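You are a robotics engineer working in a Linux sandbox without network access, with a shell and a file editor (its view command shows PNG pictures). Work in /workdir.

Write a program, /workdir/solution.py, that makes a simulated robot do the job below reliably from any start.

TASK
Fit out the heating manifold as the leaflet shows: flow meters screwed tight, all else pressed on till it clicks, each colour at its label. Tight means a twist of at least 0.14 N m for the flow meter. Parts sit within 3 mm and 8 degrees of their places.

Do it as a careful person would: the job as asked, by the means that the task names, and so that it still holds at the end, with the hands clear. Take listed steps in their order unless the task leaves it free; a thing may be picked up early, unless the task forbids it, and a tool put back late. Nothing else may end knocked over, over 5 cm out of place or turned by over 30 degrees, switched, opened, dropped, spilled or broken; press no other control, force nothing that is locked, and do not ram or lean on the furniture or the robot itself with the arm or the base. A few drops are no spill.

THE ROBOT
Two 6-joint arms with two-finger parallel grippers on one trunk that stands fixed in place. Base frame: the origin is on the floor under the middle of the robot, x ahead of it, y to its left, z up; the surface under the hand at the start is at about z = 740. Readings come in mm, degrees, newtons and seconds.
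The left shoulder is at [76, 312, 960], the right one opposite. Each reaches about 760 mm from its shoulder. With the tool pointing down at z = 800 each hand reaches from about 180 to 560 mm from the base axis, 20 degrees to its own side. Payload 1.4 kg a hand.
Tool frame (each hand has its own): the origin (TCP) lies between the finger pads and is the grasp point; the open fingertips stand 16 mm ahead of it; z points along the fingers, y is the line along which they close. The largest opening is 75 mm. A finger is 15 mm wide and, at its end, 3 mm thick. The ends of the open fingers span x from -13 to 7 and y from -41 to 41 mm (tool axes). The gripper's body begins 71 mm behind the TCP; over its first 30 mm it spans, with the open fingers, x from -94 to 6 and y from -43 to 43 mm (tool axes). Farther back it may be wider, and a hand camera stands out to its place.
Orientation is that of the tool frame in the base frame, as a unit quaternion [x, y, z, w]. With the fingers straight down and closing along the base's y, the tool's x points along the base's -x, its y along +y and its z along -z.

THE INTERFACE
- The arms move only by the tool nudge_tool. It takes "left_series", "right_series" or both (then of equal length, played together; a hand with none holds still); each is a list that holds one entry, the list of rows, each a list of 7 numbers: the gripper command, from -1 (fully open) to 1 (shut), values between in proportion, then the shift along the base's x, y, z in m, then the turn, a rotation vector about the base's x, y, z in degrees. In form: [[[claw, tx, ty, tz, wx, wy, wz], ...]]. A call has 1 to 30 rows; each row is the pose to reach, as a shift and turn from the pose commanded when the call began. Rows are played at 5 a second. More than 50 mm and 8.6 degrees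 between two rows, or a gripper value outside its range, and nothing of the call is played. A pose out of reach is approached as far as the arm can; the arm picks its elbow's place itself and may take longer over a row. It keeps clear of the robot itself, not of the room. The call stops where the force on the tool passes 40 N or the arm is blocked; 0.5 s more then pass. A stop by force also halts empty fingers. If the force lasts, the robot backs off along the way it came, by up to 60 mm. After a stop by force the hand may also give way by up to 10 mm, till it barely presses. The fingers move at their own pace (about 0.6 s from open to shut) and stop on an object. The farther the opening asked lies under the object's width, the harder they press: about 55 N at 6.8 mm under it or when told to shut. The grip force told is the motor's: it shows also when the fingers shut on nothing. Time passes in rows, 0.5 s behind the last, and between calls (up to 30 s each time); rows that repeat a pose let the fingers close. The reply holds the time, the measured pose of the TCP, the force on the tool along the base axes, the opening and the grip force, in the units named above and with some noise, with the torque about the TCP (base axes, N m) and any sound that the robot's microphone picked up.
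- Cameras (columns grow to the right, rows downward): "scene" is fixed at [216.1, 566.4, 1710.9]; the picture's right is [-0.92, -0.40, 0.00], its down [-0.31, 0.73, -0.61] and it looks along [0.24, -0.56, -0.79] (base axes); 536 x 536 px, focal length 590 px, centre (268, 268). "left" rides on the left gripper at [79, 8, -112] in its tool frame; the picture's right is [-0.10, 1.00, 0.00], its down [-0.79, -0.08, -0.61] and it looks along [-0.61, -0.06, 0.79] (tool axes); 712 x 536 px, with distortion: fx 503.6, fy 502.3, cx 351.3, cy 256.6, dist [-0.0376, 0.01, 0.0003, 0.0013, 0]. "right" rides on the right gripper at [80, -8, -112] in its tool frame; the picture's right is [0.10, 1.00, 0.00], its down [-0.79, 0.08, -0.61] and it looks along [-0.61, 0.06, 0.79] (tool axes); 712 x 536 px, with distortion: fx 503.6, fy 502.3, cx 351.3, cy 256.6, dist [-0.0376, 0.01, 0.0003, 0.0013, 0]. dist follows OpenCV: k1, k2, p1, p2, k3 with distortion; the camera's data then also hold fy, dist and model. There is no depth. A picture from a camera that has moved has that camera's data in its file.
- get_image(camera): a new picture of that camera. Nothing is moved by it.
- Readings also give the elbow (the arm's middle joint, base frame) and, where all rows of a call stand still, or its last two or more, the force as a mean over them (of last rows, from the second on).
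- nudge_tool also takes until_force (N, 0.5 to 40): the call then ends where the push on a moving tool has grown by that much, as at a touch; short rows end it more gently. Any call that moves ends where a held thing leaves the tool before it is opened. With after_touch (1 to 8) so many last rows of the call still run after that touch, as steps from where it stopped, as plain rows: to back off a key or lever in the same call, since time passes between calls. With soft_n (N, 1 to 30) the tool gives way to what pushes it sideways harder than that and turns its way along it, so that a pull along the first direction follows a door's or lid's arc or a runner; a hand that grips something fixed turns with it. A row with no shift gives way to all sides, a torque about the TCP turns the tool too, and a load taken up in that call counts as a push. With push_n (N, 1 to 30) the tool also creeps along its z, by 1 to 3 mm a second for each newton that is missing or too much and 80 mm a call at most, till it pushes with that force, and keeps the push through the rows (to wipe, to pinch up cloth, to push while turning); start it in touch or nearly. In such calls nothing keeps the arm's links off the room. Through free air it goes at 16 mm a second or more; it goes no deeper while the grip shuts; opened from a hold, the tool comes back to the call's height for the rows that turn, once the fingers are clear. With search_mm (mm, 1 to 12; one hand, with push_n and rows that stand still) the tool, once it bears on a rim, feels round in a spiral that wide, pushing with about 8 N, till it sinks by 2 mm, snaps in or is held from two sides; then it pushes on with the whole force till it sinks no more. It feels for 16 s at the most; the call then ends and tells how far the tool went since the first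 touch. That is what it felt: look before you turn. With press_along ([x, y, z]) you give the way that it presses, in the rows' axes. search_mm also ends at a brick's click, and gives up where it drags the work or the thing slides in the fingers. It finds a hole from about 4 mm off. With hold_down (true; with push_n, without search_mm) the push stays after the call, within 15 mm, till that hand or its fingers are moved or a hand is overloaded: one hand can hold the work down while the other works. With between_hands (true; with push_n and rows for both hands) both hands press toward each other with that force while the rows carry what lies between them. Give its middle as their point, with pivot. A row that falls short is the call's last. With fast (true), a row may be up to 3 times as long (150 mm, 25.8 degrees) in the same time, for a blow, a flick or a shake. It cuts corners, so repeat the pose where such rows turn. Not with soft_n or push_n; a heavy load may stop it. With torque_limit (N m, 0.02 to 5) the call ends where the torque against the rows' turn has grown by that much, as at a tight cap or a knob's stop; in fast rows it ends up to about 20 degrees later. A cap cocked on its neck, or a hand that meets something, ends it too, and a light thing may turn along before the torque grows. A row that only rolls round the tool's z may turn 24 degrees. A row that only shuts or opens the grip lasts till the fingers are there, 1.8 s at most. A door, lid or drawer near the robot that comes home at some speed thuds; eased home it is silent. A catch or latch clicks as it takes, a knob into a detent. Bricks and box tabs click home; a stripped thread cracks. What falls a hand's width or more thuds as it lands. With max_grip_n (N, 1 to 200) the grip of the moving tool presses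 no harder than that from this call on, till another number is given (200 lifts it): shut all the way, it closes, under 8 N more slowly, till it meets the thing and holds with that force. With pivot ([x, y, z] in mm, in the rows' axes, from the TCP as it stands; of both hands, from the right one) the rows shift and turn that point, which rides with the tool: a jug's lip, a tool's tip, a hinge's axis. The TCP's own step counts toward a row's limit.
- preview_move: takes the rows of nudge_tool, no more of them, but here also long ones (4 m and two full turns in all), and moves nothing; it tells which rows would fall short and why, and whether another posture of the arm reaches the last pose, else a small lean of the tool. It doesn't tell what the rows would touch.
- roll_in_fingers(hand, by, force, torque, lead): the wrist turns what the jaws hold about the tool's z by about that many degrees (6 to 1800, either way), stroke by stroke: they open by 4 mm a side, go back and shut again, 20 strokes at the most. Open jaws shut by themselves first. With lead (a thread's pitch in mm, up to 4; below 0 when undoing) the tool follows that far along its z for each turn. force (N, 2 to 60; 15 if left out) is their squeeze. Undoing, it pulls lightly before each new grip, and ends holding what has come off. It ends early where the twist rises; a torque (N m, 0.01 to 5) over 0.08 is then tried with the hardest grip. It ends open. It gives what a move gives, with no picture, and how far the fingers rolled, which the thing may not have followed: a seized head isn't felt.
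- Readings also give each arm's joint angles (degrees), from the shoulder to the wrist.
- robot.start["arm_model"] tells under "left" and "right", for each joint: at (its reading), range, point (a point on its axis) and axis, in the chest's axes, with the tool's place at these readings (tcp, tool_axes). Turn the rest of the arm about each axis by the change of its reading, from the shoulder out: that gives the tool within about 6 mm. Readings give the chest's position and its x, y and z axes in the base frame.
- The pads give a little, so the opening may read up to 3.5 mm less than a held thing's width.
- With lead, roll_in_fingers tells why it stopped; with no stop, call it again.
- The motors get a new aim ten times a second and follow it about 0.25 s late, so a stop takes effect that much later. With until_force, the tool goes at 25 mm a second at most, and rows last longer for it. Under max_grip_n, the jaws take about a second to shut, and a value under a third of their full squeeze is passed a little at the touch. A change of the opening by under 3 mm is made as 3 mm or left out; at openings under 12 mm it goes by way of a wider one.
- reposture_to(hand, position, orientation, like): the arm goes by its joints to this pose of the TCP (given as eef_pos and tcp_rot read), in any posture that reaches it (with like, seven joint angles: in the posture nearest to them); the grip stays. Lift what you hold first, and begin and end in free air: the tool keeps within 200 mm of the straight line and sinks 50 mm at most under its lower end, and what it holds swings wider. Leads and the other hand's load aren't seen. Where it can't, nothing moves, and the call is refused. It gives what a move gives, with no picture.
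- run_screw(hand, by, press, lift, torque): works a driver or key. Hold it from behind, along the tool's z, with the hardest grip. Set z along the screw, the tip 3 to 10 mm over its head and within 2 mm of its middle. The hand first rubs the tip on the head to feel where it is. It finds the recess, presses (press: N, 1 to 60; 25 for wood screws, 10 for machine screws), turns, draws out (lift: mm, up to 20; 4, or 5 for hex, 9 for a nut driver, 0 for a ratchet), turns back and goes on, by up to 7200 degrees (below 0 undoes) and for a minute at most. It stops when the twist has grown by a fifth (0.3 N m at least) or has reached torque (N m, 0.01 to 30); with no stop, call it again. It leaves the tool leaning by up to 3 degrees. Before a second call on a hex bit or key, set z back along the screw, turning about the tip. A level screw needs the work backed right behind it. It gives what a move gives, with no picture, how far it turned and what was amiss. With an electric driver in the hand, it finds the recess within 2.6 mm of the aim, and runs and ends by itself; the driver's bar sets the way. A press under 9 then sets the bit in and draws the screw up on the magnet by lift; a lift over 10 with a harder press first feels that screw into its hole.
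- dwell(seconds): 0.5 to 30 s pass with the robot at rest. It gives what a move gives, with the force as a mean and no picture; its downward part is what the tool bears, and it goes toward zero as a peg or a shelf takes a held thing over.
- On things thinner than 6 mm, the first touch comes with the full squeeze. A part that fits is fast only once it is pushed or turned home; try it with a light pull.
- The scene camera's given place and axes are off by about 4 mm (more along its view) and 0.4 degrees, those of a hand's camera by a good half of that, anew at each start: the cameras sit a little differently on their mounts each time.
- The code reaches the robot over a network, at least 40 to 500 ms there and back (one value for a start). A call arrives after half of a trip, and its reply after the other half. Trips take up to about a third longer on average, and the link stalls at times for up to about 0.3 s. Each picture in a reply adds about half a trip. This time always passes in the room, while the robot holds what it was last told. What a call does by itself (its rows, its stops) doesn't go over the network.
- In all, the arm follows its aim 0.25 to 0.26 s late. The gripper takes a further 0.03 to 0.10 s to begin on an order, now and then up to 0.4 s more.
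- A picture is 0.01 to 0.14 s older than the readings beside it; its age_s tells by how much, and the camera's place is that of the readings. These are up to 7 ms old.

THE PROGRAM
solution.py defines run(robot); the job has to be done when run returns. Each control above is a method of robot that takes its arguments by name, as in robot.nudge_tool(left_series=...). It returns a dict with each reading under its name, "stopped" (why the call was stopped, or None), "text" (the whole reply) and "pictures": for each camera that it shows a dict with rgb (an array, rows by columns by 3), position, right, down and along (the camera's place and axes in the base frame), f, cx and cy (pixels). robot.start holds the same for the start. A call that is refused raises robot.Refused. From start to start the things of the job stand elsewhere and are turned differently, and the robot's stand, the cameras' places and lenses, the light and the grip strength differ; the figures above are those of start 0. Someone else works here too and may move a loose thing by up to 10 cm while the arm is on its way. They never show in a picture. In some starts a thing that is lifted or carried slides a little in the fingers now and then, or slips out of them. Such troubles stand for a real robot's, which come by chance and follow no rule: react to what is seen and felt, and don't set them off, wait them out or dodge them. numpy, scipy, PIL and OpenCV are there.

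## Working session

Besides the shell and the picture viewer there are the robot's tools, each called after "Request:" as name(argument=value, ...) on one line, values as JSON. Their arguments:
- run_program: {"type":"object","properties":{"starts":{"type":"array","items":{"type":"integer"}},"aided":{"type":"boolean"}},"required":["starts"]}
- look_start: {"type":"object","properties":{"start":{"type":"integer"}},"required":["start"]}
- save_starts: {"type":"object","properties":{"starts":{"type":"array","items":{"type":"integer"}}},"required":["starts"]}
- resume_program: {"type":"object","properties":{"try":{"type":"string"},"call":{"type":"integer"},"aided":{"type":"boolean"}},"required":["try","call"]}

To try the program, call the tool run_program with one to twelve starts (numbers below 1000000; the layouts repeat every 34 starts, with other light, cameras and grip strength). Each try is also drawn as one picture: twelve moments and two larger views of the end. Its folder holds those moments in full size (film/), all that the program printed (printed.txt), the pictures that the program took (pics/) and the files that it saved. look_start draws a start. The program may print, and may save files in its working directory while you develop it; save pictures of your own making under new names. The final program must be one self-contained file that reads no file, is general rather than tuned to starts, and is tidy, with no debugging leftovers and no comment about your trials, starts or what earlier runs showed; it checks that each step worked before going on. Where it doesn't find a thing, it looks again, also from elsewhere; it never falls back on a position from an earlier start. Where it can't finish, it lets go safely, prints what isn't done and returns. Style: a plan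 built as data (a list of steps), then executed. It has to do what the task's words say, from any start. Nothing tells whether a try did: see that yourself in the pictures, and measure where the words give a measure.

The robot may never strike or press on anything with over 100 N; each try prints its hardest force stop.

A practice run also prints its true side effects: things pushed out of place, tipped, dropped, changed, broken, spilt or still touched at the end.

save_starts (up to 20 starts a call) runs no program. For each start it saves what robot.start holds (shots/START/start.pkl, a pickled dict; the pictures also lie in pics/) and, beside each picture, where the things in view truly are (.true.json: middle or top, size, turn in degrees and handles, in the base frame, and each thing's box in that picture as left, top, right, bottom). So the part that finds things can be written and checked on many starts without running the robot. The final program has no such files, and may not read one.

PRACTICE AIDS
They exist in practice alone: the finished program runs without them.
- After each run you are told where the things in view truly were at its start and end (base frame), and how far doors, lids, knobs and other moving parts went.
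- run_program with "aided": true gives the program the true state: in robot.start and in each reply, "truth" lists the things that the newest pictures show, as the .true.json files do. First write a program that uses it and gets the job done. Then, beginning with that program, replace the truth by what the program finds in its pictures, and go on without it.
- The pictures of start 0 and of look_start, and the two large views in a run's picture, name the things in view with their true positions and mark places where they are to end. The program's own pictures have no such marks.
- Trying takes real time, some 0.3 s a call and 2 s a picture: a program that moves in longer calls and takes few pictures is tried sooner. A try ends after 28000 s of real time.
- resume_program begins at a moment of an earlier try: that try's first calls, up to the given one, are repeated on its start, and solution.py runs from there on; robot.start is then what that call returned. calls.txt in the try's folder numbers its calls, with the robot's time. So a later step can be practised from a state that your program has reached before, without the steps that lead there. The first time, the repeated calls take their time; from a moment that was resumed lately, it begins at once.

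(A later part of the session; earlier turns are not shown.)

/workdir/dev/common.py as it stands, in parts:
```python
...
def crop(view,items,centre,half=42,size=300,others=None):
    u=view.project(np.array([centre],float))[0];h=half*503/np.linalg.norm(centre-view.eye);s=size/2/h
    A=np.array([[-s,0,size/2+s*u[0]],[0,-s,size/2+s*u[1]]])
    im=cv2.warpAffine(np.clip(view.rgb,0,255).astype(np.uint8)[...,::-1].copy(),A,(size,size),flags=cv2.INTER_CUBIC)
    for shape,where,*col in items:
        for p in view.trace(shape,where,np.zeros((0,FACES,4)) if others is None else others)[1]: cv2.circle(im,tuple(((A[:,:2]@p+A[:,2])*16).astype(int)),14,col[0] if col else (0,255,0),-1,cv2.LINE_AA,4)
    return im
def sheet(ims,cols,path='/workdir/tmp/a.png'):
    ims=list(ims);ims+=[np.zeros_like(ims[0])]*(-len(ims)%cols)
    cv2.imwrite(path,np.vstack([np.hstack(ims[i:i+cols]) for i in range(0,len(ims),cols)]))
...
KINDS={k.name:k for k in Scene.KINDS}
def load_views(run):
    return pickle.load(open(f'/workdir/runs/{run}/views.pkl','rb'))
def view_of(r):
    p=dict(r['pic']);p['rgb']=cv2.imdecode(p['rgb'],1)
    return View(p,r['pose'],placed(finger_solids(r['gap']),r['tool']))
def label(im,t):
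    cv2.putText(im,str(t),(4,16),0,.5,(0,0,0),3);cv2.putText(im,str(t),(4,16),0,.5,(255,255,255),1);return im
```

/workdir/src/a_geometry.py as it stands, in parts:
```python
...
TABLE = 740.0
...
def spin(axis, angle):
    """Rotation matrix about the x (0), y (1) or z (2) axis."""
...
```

```bash
cd /workdir; for s in 35 40 45 46; do echo == $s; grep -E 'DROP|TROUBLE|>>|real time|Error' runs/022_start$s/dev.txt | cut -c1-170; done
```

```text
== 35
[68] DROP thermometer 1 views 26 28 moved [-24.0  32.0] (180, -149.0, [740.0, 765.0])
[87] DROP flow meter 1 views 32 34 moved [-22.0  45.0] (99, -153.0, [732.0, 772.0])
[98]    >> heard: thud / stopped in row 9 (left hand): the held thing left the tool; the commanded pose is now the measured one
[98] TROUBLE the left arm was stopped: stopped in row 9 (left hand): the held thing left the tool; the commanded pose is now the measured one
[105] DROP air vent 1 views 38 40 moved None None
[118]    >> right hand out of reach, approached as far as the arm can: row 5 (row 5: the arm would meet the robot's body; short by 11.0 mm and 0.0 degrees)
[119] TROUBLE the right arm was stopped: out of reach
[126] DROP lock collar 1 views 44 46 moved [64.0 56.0] (90, -138.0, [736.0, 778.0])
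[137]    >> right hand out of reach, approached as far as the arm can: row 27 (row 27: the arm would meet the robot's body; short by 14.0 mm and 0.0 degrees)
[138] TROUBLE the right arm was stopped: out of reach
[139]    >> heard: thud
[145] DROP wing handle 1 views 50 52 moved [118.0  48.0] (90, 30.0, [740.0, 755.0])
[164] DROP thermometer 0 views 56 58 moved [3.0 0.0] (0, -84.0, [747.0, 772.0])
[183] DROP flow meter 0 views 62 64 moved [31.0  4.0] (65, -85.0, [753.0, 801.0])
[201] DROP flow meter 0 views 68 70 moved [91.0  7.0] (94, -84.0, [756.0, 785.0])
[220] DROP air vent 0 views 74 76 moved None None
[240] DROP valve head 0 views 80 82 moved [-123.0    9.0] (0, -79.0, [740.0, 792.0])
[257] DROP wing handle 0 views 86 88 moved [-3.0 -4.0] (0, -95.0, [740.0, 764.0])
[278] DROP lock collar 0 views 92 94 moved [  6.0 -11.0] (90, -78.0, [738.0, 776.0])
[293] TROUBLE the fingers missed the part
[294] real time 411.08 cpu 29.6
== 40
[70] DROP thermometer 1 views 26 28 moved [-47.0   8.0] (180, -90.0, [740.0, 765.0])
[89] DROP flow meter 1 views 32 34 moved [-18.0  54.0] (99, -156.0, [732.0, 772.0])
[108] DROP air vent 1 views 38 40 moved None None
[128] DROP lock collar 1 views 44 46 moved [28.0 33.0] (180, -120.0, [740.0, 761.0])
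[151] DROP wing handle 1 views 50 52 moved [ 53.0 -46.0] (0, 101.0, [740.0, 764.0])
[170] DROP thermometer 0 views 56 58 moved [5.0 1.0] (0, -103.0, [747.0, 772.0])
[188] DROP flow meter 0 views 62 64 moved [6.0 0.0] (0, -103.0, [747.0, 807.0])
[209] DROP flow meter 0 views 68 70 moved [10.0 -4.0] (0, -104.0, [747.0, 807.0])
[228] DROP air vent 0 views 74 76 moved None None
[231] TROUBLE the part is not where it was
[249] DROP wing handle 0 views 81 83 moved [22.0 -1.0] (0, -72.0, [740.0, 764.0])
[271] DROP lock collar 0 views 87 89 moved [19.0 -4.0] (0, -60.0, [740.0, 761.0])
[289] DROP valve head 0 views 93 95 moved [-21.0  25.0] (90, -119.0, [739.0, 783.0])
[290] real time 420.32 cpu 28.8
== 45
[69] DROP thermometer 1 views 26 28 moved [-23.0  22.0] (180, -130.0, [740.0, 765.0])
[88] DROP flow meter 1 views 32 34 moved [19.0 50.0] (99, 172.0, [731.0, 773.0])
[107] DROP air vent 1 views 38 40 moved None None
[129] DROP lock collar 1 views 44 46 moved [16.0 51.0] (90, -20.0, [736.0, 778.0])
[151] DROP wing handle 1 views 50 52 moved [94.0 -9.0] (0, -167.0, [740.0, 764.0])
[154] TROUBLE the part is not where it was
[171] DROP flow meter 0 views 57 59 moved [-27.0 -32.0] (99, -35.0, [748.0, 792.0])
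[189] DROP flow meter 0 views 63 65 moved [84.0 10.0] (0, -144.0, [747.0, 807.0])
[209] DROP air vent 0 views 69 71 moved None None
[228] DROP valve head 0 views 75 77 moved [10.0  8.0] (0, -118.0, [740.0, 792.0])
[246] DROP wing handle 0 views 81 83 moved [26.0  2.0] (90, -95.0, [740.0, 755.0])
[264] DROP lock collar 0 views 87 89 moved None None
[283] DROP valve head 0 views 93 95 moved None None
[284] real time 380.45 cpu 29.79
== 46
[51] TROUBLE the part is not where it was
[71] DROP flow meter 1 views 27 29 moved [73.0  4.0] (99, -85.0, [733.0, 772.0])
[89] DROP air vent 1 views 33 35 moved None None
[110] DROP lock collar 1 views 39 41 moved [   4.0 -120.0] (0, -84.0, [740.0, 761.0])
[128] DROP wing handle 1 views 45 47 moved [73.0 29.0] (180, -166.0, [740.0, 764.0])
[147] DROP thermometer 0 views 51 53 moved [13.0 -2.0] (0, -85.0, [747.0, 772.0])
[168] DROP flow meter 0 views 57 59 moved [-41.0  -8.0] (0, -85.0, [747.0, 807.0])
[188] DROP flow meter 0 views 63 65 moved [15.0 -8.0] (0, -107.0, [747.0, 807.0])
[209] DROP air vent 0 views 69 71 moved None None
[228] DROP valve head 0 views 75 77 moved [-42.0  -1.0] (90, -87.0, [732.0, 790.0])
[246] DROP wing handle 0 views 81 83 moved [-4.0  3.0] (90, -90.0, [740.0, 755.0])
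[266] DROP lock collar 0 views 87 89 moved [17.0 10.0] (0, -101.0, [740.0, 761.0])
[287] DROP valve head 0 views 93 95 moved [109.0   0.0] (0, -103.0, [740.0, 792.0])
[288] real time 373.59 cpu 29.49
```

```bash
cd /workdir/dev; cat > drops.py <<'E'
from common import *
import re
def drops():
    for s in (35,40,45,46):
        run=f'022_start{s}';V=load_views(run)
        for l in open(f'/workdir/runs/{run}/dev.txt'):
            m=re.search(r'DROP (.*) (\d) views (\d+) (\d+)',l)
            if m: yield s,KINDS[m[1]],int(m[2]),[V[i] for i in range(int(m[3]),int(m[4])+1)],int(m[3])
def target(r):
    c=r['pose'][:3,3];d=r['tool'][:3,:3]@spin(1,-21)[:,2];return c+d*(TABLE+20-c[2])/d[2]
if __name__=='__main__':
  want=sys.argv[1].split(',')
  sheet([label(crop(view_of(R[1]),[],target(R[1]),125,300),f'{s} {k.name} {h} {n+1}') for s,k,h,R,n in sorted(drops(),key=lambda d:d[1].name) if any(w in k.name for w in want)],5)
E
python drops.py vent,meter
```

```text
(no output)
```

View /workdir/tmp/a.png

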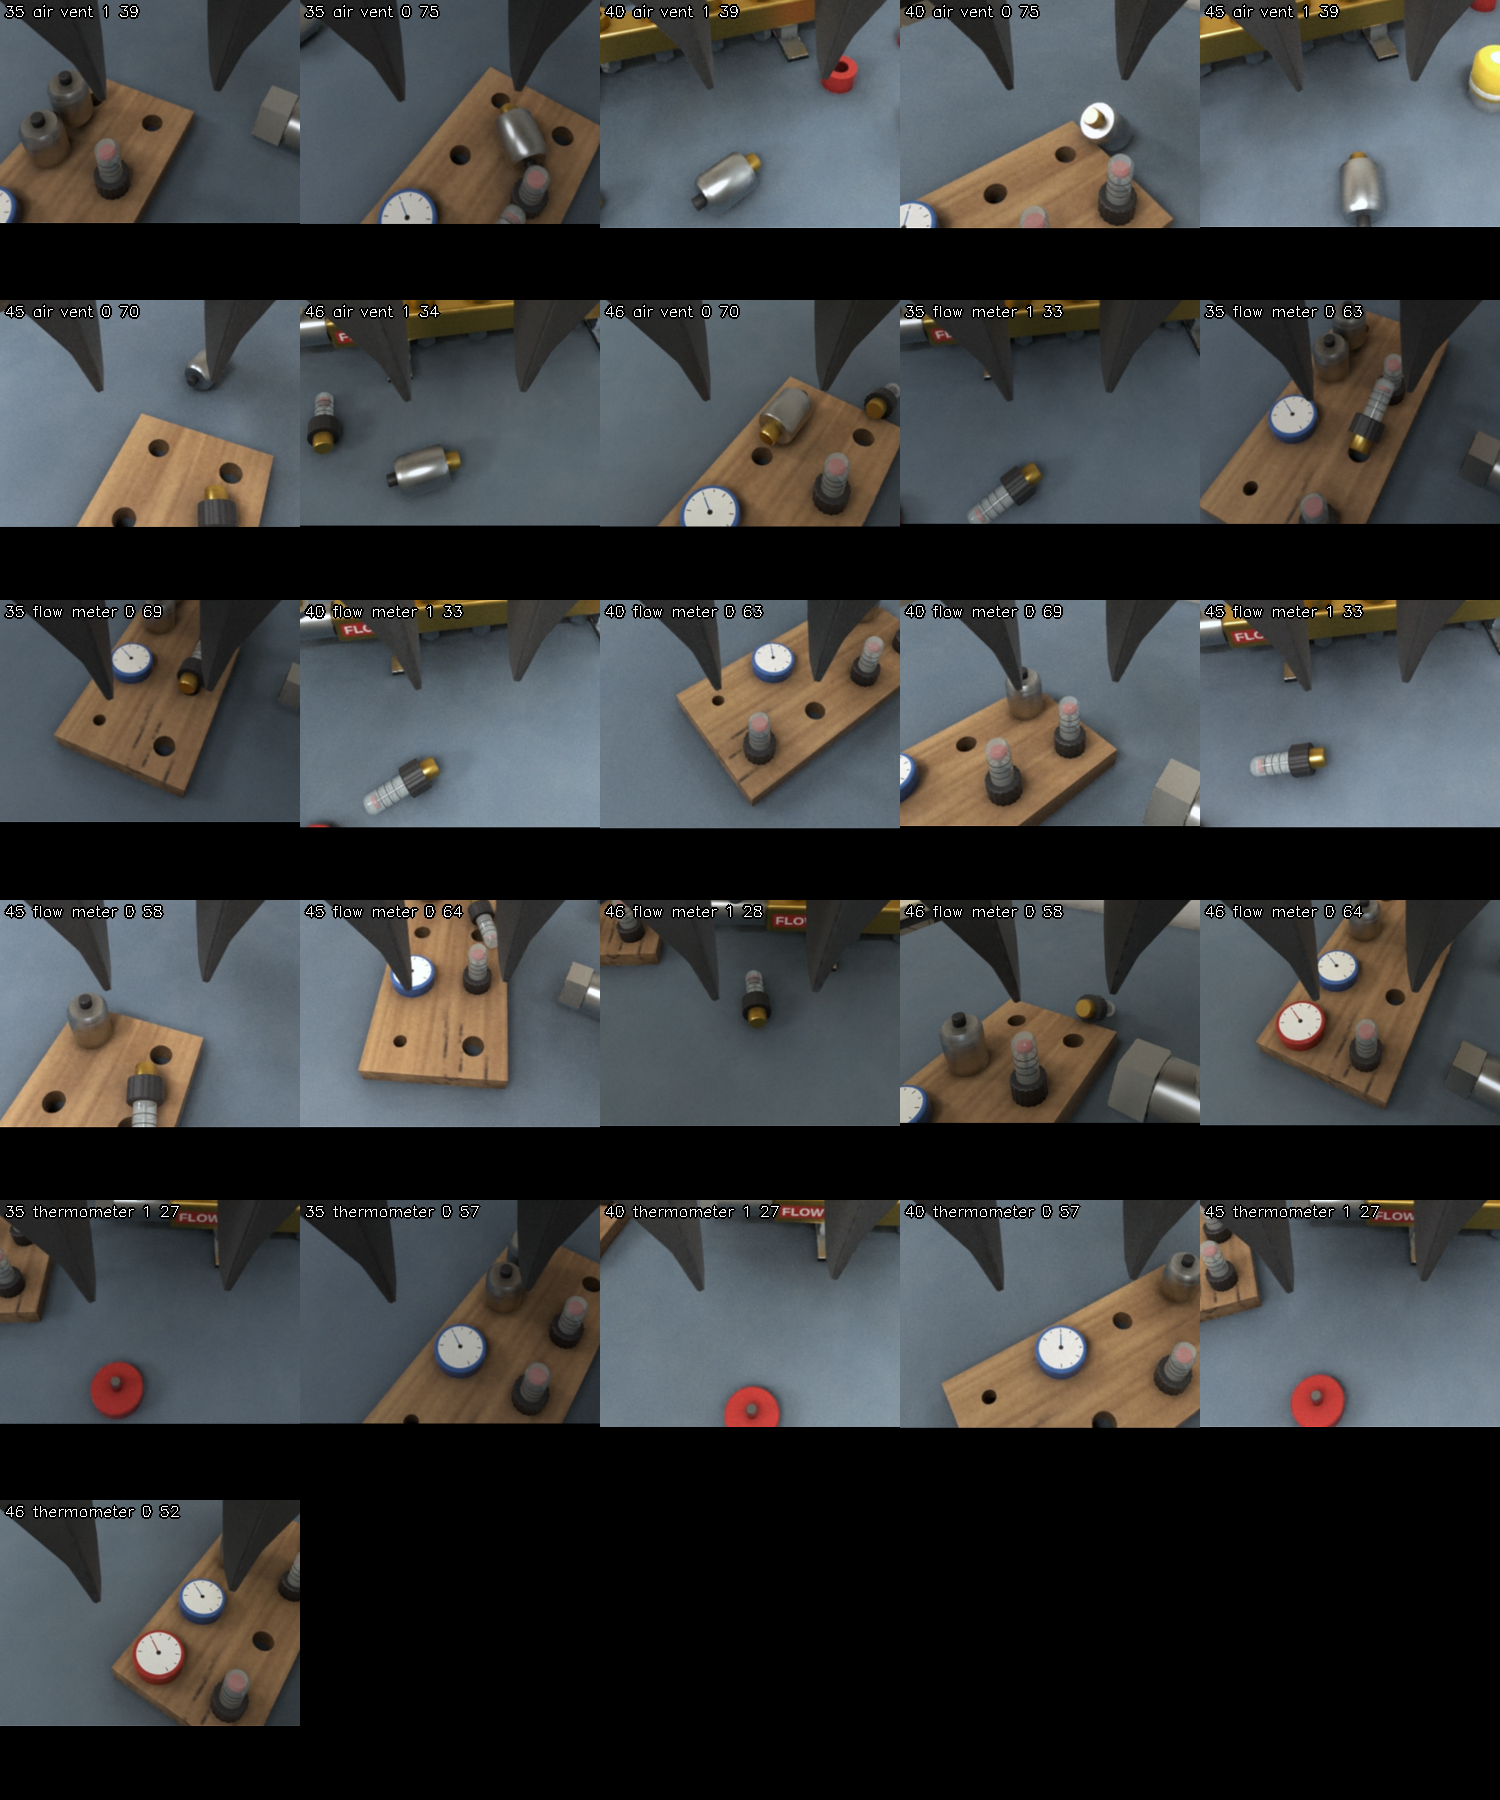

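```bash
cd /workdir/dev; sed -i 's/125,300),f/125,250)[:190],f/; s/for w in want)\],5)/for w in want)],6)/' drops.py; python drops.py collar,head,handle; grep -h -B3 -A1 "not where" ../runs/022_start{40,45,46}/dev.txt | grep -v view | cut -c1-150
```

```text
[220] held 73 [ 0.7  0.2  0.2  0.2 -0.2 -0.0] 0.65 99 tilt 1.4 
[231] pick 77 purple valve head None None 
[231] TROUBLE the part is not where it was
[233] pick 78 blue wing handle [-1.4 -2.8  1.2  0.0  0.0 -0.5] 0.95 
--
[141] held 49 [-0.2  0.2  0.4 -0.5 -0.7 -0.4] 0.62 130 tilt 1.84 
[154] pick 53 blue thermometer None None 
[154] TROUBLE the part is not where it was
[156] pick 54 flow meter [1.9 0.4 0.3 0.0 0.0 0.0] 1.04 
--
[51] pick 23 blue thermometer None None 
[51] TROUBLE the part is not where it was
[53] pick 24 flow meter [-0.2  0.1  0.5  0.0  0.0  0.0] 1.09 
```

View /workdir/tmp/a.png

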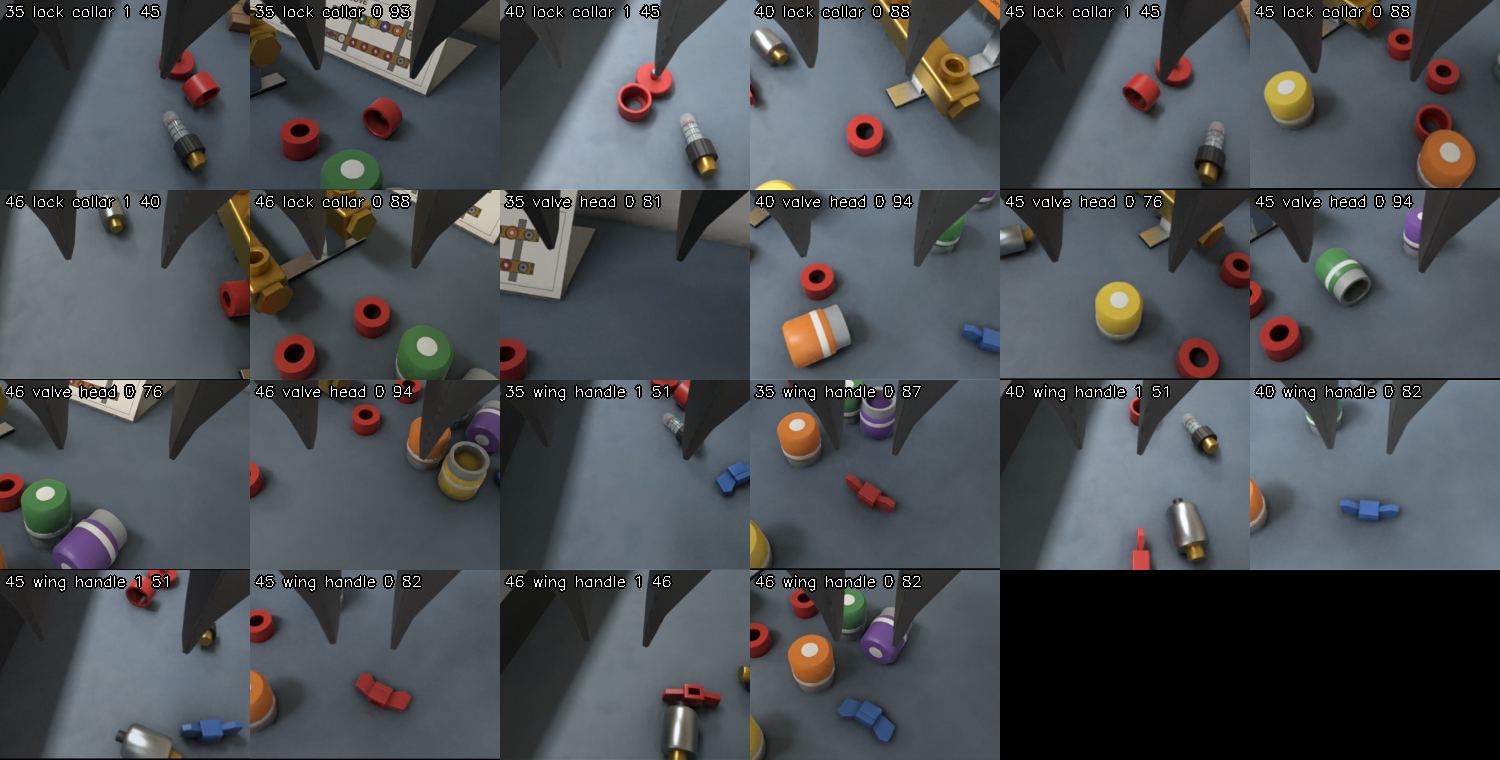

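```bash
cd /workdir; wc -l src/*.py dev/*.py; cat mk.sh; cat src/a_geometry.py src/b_chain.py
```

```text
   172 src/a_geometry.py
    77 src/b_chain.py
   273 src/c_vision.py
   203 src/d_things.py
    75 src/e_calibration.py
   225 src/f_scene.py
   227 src/g_arm.py
   297 src/h_planning.py
   115 src/i_worker.py
   241 src/j_fitter.py
    36 src/k_plan.py
     6 dev/blk.py
    66 dev/common.py
    13 dev/drops.py
    27 dev/exp10.py
    13 dev/exp11.py
    31 dev/exp12.py
    40 dev/exp2.py
    21 dev/exp3.py
    23 dev/exp4.py
    31 dev/exp5.py
    30 dev/exp6.py
    45 dev/exp7.py
    23 dev/exp8.py
    58 dev/exp9.py
    31 dev/fithandle.py
    58 dev/fitparts.py
    76 dev/hooks.py
     7 dev/plays.py
     9 dev/portrait.py
    13 dev/show.py
    82 dev/skills0.py
     9 dev/sub.py
    10 dev/t1.py
    13 dev/t10.py
    10 dev/t11.py
    15 dev/t12.py
     5 dev/t2.py
    16 dev/t3.py
    12 dev/t4.py
    13 dev/t5.py
    23 dev/t6.py
    11 dev/t7.py
     7 dev/t8.py
     4 dev/t9.py
    21 dev/testcal.py
    14 dev/testlock.py
    38 dev/testplan.py
    20 dev/testspot.py
    14 dev/zoom.py
  2899 total
#!/bin/bash
cd /workdir
if [ $# -eq 0 ]; then cat src/*.py | grep -v '^ *say(' > solution.py; else cat src/*.py "${@/#/dev/}" > solution.py; fi
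python -c "
import ast;ast.parse(open('solution.py').read())"; python -m pyflakes solution.py 2>/dev/null | grep -i undefined
"""Fits out the heating manifold as its leaflet shows.

Lengths are in mm, angles in degrees, forces in N and torques in N m.  A pose
is a 4 x 4 matrix.  The "world" is the base frame as the hand cameras find it.
"""
import itertools
from contextlib import suppress
from dataclasses import dataclass
from functools import cached_property, lru_cache, partial

import cv2
import numpy as np
from scipy.optimize import least_squares, linear_sum_assignment
from scipy.spatial import ConvexHull
from scipy.spatial.transform import Rotation

TABLE = 740.0
UP = np.array([0.0, 0.0, 1.0])


class Trouble(Exception):
    """Something did not go as planned."""


# ---------------------------------------------------------------- geometry

def spin(axis, angle):
    """Rotation matrix about the x (0), y (1) or z (2) axis."""
    c, s = np.cos(np.radians(angle)), np.sin(np.radians(angle))
    i, j = (axis + 1) % 3, (axis + 2) % 3
    m = np.eye(3)
    m[i, i], m[i, j], m[j, i], m[j, j] = c, -s, s, c
    return m


def pose(position=(0, 0, 0), rotation=None):
    m = np.eye(4)
    m[:3, 3] = position
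    if rotation is not None:
        m[:3, :3] = rotation
    return m


def inverse(m):
    return pose(-m[:3, :3].T @ m[:3, 3], m[:3, :3].T)


def apply(m, points):
    return np.asarray(points, float) @ m[:3, :3].T + m[:3, 3]


def shifted(m, shift):
    return pose(m[:3, 3] + shift, m[:3, :3])


def raised(m, height):
    return shifted(m, height * UP)


def backed(m, by):
    return shifted(m, -by * m[:3, 2])


def turn_matrix(turn):
    return cv2.Rodrigues(np.radians(np.asarray(turn, float)))[0]


def turn_vector(rotation):
    return Rotation.from_matrix(rotation).as_rotvec(degrees=True)


def moved(m, step):
    """The pose shifted by step[:3] and turned about its origin by step[3:]."""
    return pose(m[:3, 3] + step[:3], turn_matrix(step[3:6]) @ m[:3, :3])


def step_between(a, b):
    """The step for which moved(a, step) is b."""
    return np.r_[b[:3, 3] - a[:3, 3], turn_vector(b[:3, :3] @ a[:3, :3].T)]


def upright(position, yaw=0.0):
    return pose(position, spin(2, yaw))


def yaw_of(m):
    return np.degrees(np.arctan2(m[1, 0], m[0, 0]))


def tilt_of(m):
    return np.degrees(np.arccos(np.clip(m[2, 2], -1, 1)))


def stands(m):
    return tilt_of(m) < 15


def heading(tool):
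    """The yaw of a tool whose fingers close level."""
    return np.degrees(np.arctan2(-tool[0, 1], tool[1, 1]))


def wrap(angle, period=360.0):
    return (angle + period / 2) % period - period / 2


def unit(v):
    return v / (np.linalg.norm(v, axis=-1, keepdims=True) + 1e-12)


def hand_axes(yaw, lean):
    """Tool axes: fingers down, closing level, tips leaning ahead along yaw."""
    return spin(2, yaw) @ spin(1, 180 - lean)


def ring(radius, z, count):
    a = np.arange(count) * 2 * np.pi / count
    return np.c_[radius * np.cos(a), radius * np.sin(a), np.full(count, z)]


def grid(xs, ys, zs):
    return np.stack(np.meshgrid(xs, ys, zs), -1).reshape(-1, 3).astype(float)


FACES = 18


def solid(corners):
    """A convex solid, as FACES half-spaces: rows (n, d) with n.x + d <= 0."""
    planes = ConvexHull(np.asarray(corners, float)).equations
    planes = planes[np.unique(planes.round(4), axis=0, return_index=True)[1]]
    return np.resize(planes, (FACES, 4))


def block(xs, ys, zs):
    return solid(list(itertools.product(xs, ys, zs)))


def frustum(r0, z0, r1, z1):
    return solid(np.r_[ring(r0, z0, FACES - 2), ring(r1, z1, FACES - 2)])


def placed(solids, m):
    return np.asarray(solids) @ inverse(m)


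def heights_over(solids, points):
    """Signed distance of each point from each face: solids x faces x points."""
    return solids[..., :3] @ points.T + solids[..., 3:]


def clearance(solids, points):
    """About the least distance between the points and the solids."""
    middle = points.mean(0, keepdims=True)
    reach = np.linalg.norm(points - middle, axis=1).max()
    near = solids[heights_over(solids, middle).max(1)[:, 0] < reach + 30]
    return heights_over(near, points).max(1).min(initial=30.0)


def hidden(solids, points, eye, swell=-0.3):
    """Which points lie behind one of the solids, as seen from the eye."""
    if not len(points):
        return np.zeros(0, bool)
    there = heights_over(solids, eye[None]) - swell
    box = np.array(list(itertools.product(*zip(points.min(0), points.max(0)))))
    between = ~((there > 0) & (heights_over(solids, box) > swell)).all(2).any(1)
    here, there = heights_over(solids[between], points) - swell, there[between]
    crossing = here / (here - there + 1e-9)
    enter = np.where(here > 0, np.where(there > 0, 2.0, crossing), 0.0).max(1)
    leave = np.where((there > 0) & (here <= 0), crossing, 1.0).min(1)
    return (enter < leave).any(0)



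# -------------------------------------------------------------- kinematics

class Chain:
    """One arm as it is drawn.  Joint vectors hold its six real joints."""

    LOW = np.array([-148.0, -88, 14, -88, 2, -118])
    HIGH = np.array([173.0, 118, 175, 88, 178, 118])
    LINKS = np.array([(20, 0, 0), (0, 0, 264), (-60, 0, 245), (0, 0, 74),
                      (0, 0, 0), (44, 0, 166.3)])
    AXES = (2, 1, 1, 1, 0, 2)
    ZERO = np.array([0, 0, 0, 0, 90, 0])
    STIFFNESS = np.radians([80, 80, 80, 10, 10, 10])    # N m per degree

    def __init__(self, side):
        hand = 1 if side == "left" else -1
        self.root = np.array([60.0, 300 * hand, 960])
        self.sense = np.array([-hand, 1, 1, 1, -hand, -hand])

    def forward(self, q):
        """The tool's pose, and the place and the axis of each joint."""
        point, axes = self.root, np.eye(3)
        places, hinges = np.zeros((6, 3)), np.zeros((6, 3))
        for j, angle in enumerate((q - self.ZERO) * self.sense):
            places[j], hinges[j] = point, axes[:, self.AXES[j]] * self.sense[j]
            axes = axes @ spin(self.AXES[j], angle)
            point = point + axes @ self.LINKS[j]
        return pose(point, axes), places, hinges

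    def tool(self, q):
        return self.forward(q)[0]

    def jacobian(self, q, point=(0, 0, 0)):
        """The step of a point of the tool for one degree of each joint."""
        tool, places, hinges = self.forward(q)
        levers = apply(tool, point) - places
        return np.vstack([np.radians(np.cross(hinges, levers)).T, hinges.T])

    def joints(self, tool):
        """The joint angles for a tool pose, or None if it is out of reach."""
        x, y, z = tool[:3, 3] - tool[:3, :3] @ self.LINKS[5] - self.root
        bearing = np.degrees(np.arctan2(y, x))
        m = spin(2, -bearing) @ tool[:3, :3]
        pitch = np.arctan2(m[0, 2], m[2, 2]) % (2 * np.pi)
        upper, wrist = self.LINKS[1, 2], self.LINKS[3, 2]
        fore = np.linalg.norm(self.LINKS[2])
        out = np.hypot(x, y) - self.LINKS[0, 0] - wrist * np.sin(pitch)
        up = z - wrist * np.cos(pitch)
        cosine = (out**2 + up**2 - upper**2 - fore**2) / (2 * upper * fore)
        if abs(cosine) > 1:
            return None
        bend = np.arccos(cosine)
        shoulder = np.arctan2(out, up) - np.arctan2(
            fore * np.sin(bend), upper + fore * cosine)
        elbow = bend + np.arctan2(-self.LINKS[2, 0], self.LINKS[2, 2])
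        q = self.ZERO + self.sense * np.degrees([
            np.radians(bearing), shoulder, elbow, pitch - shoulder - elbow,
            -np.arcsin(np.clip(m[1, 2], -1, 1)), np.arctan2(m[1, 0], m[1, 1])])
        return q if (q >= self.LOW).all() and (q <= self.HIGH).all() else None

    def weight_torques(self, q):
        """What the arm's own weight asks of each joint, roughly."""
        tool, places, hinges = self.forward(q)
        masses = [(1.4, (places[1] + places[2]) / 2, 1),
                  (1.0, (places[2] + places[3]) / 2, 2), (0.45, places[3], 2),
                  (0.4, places[4], 3),
                  (0.8, places[4] + tool[:3, :3] @ (10, 0, 60), 5)]
        moments = sum(kg * (centre - places) * (np.arange(6) <= last)[:, None]
                      for kg, centre, last in masses)
        torques = (hinges * np.cross(moments, -0.00981 * UP)).sum(1)
        return torques * (1, 1, 1, 1, 2, 1)

    def slack(self, q):
        """How far the joints are from their limits and a stretched elbow."""
        return min((q - self.LOW - (0, 0, 10, 0, 0, 0)).min(),
                   (self.HIGH - q).min())
```

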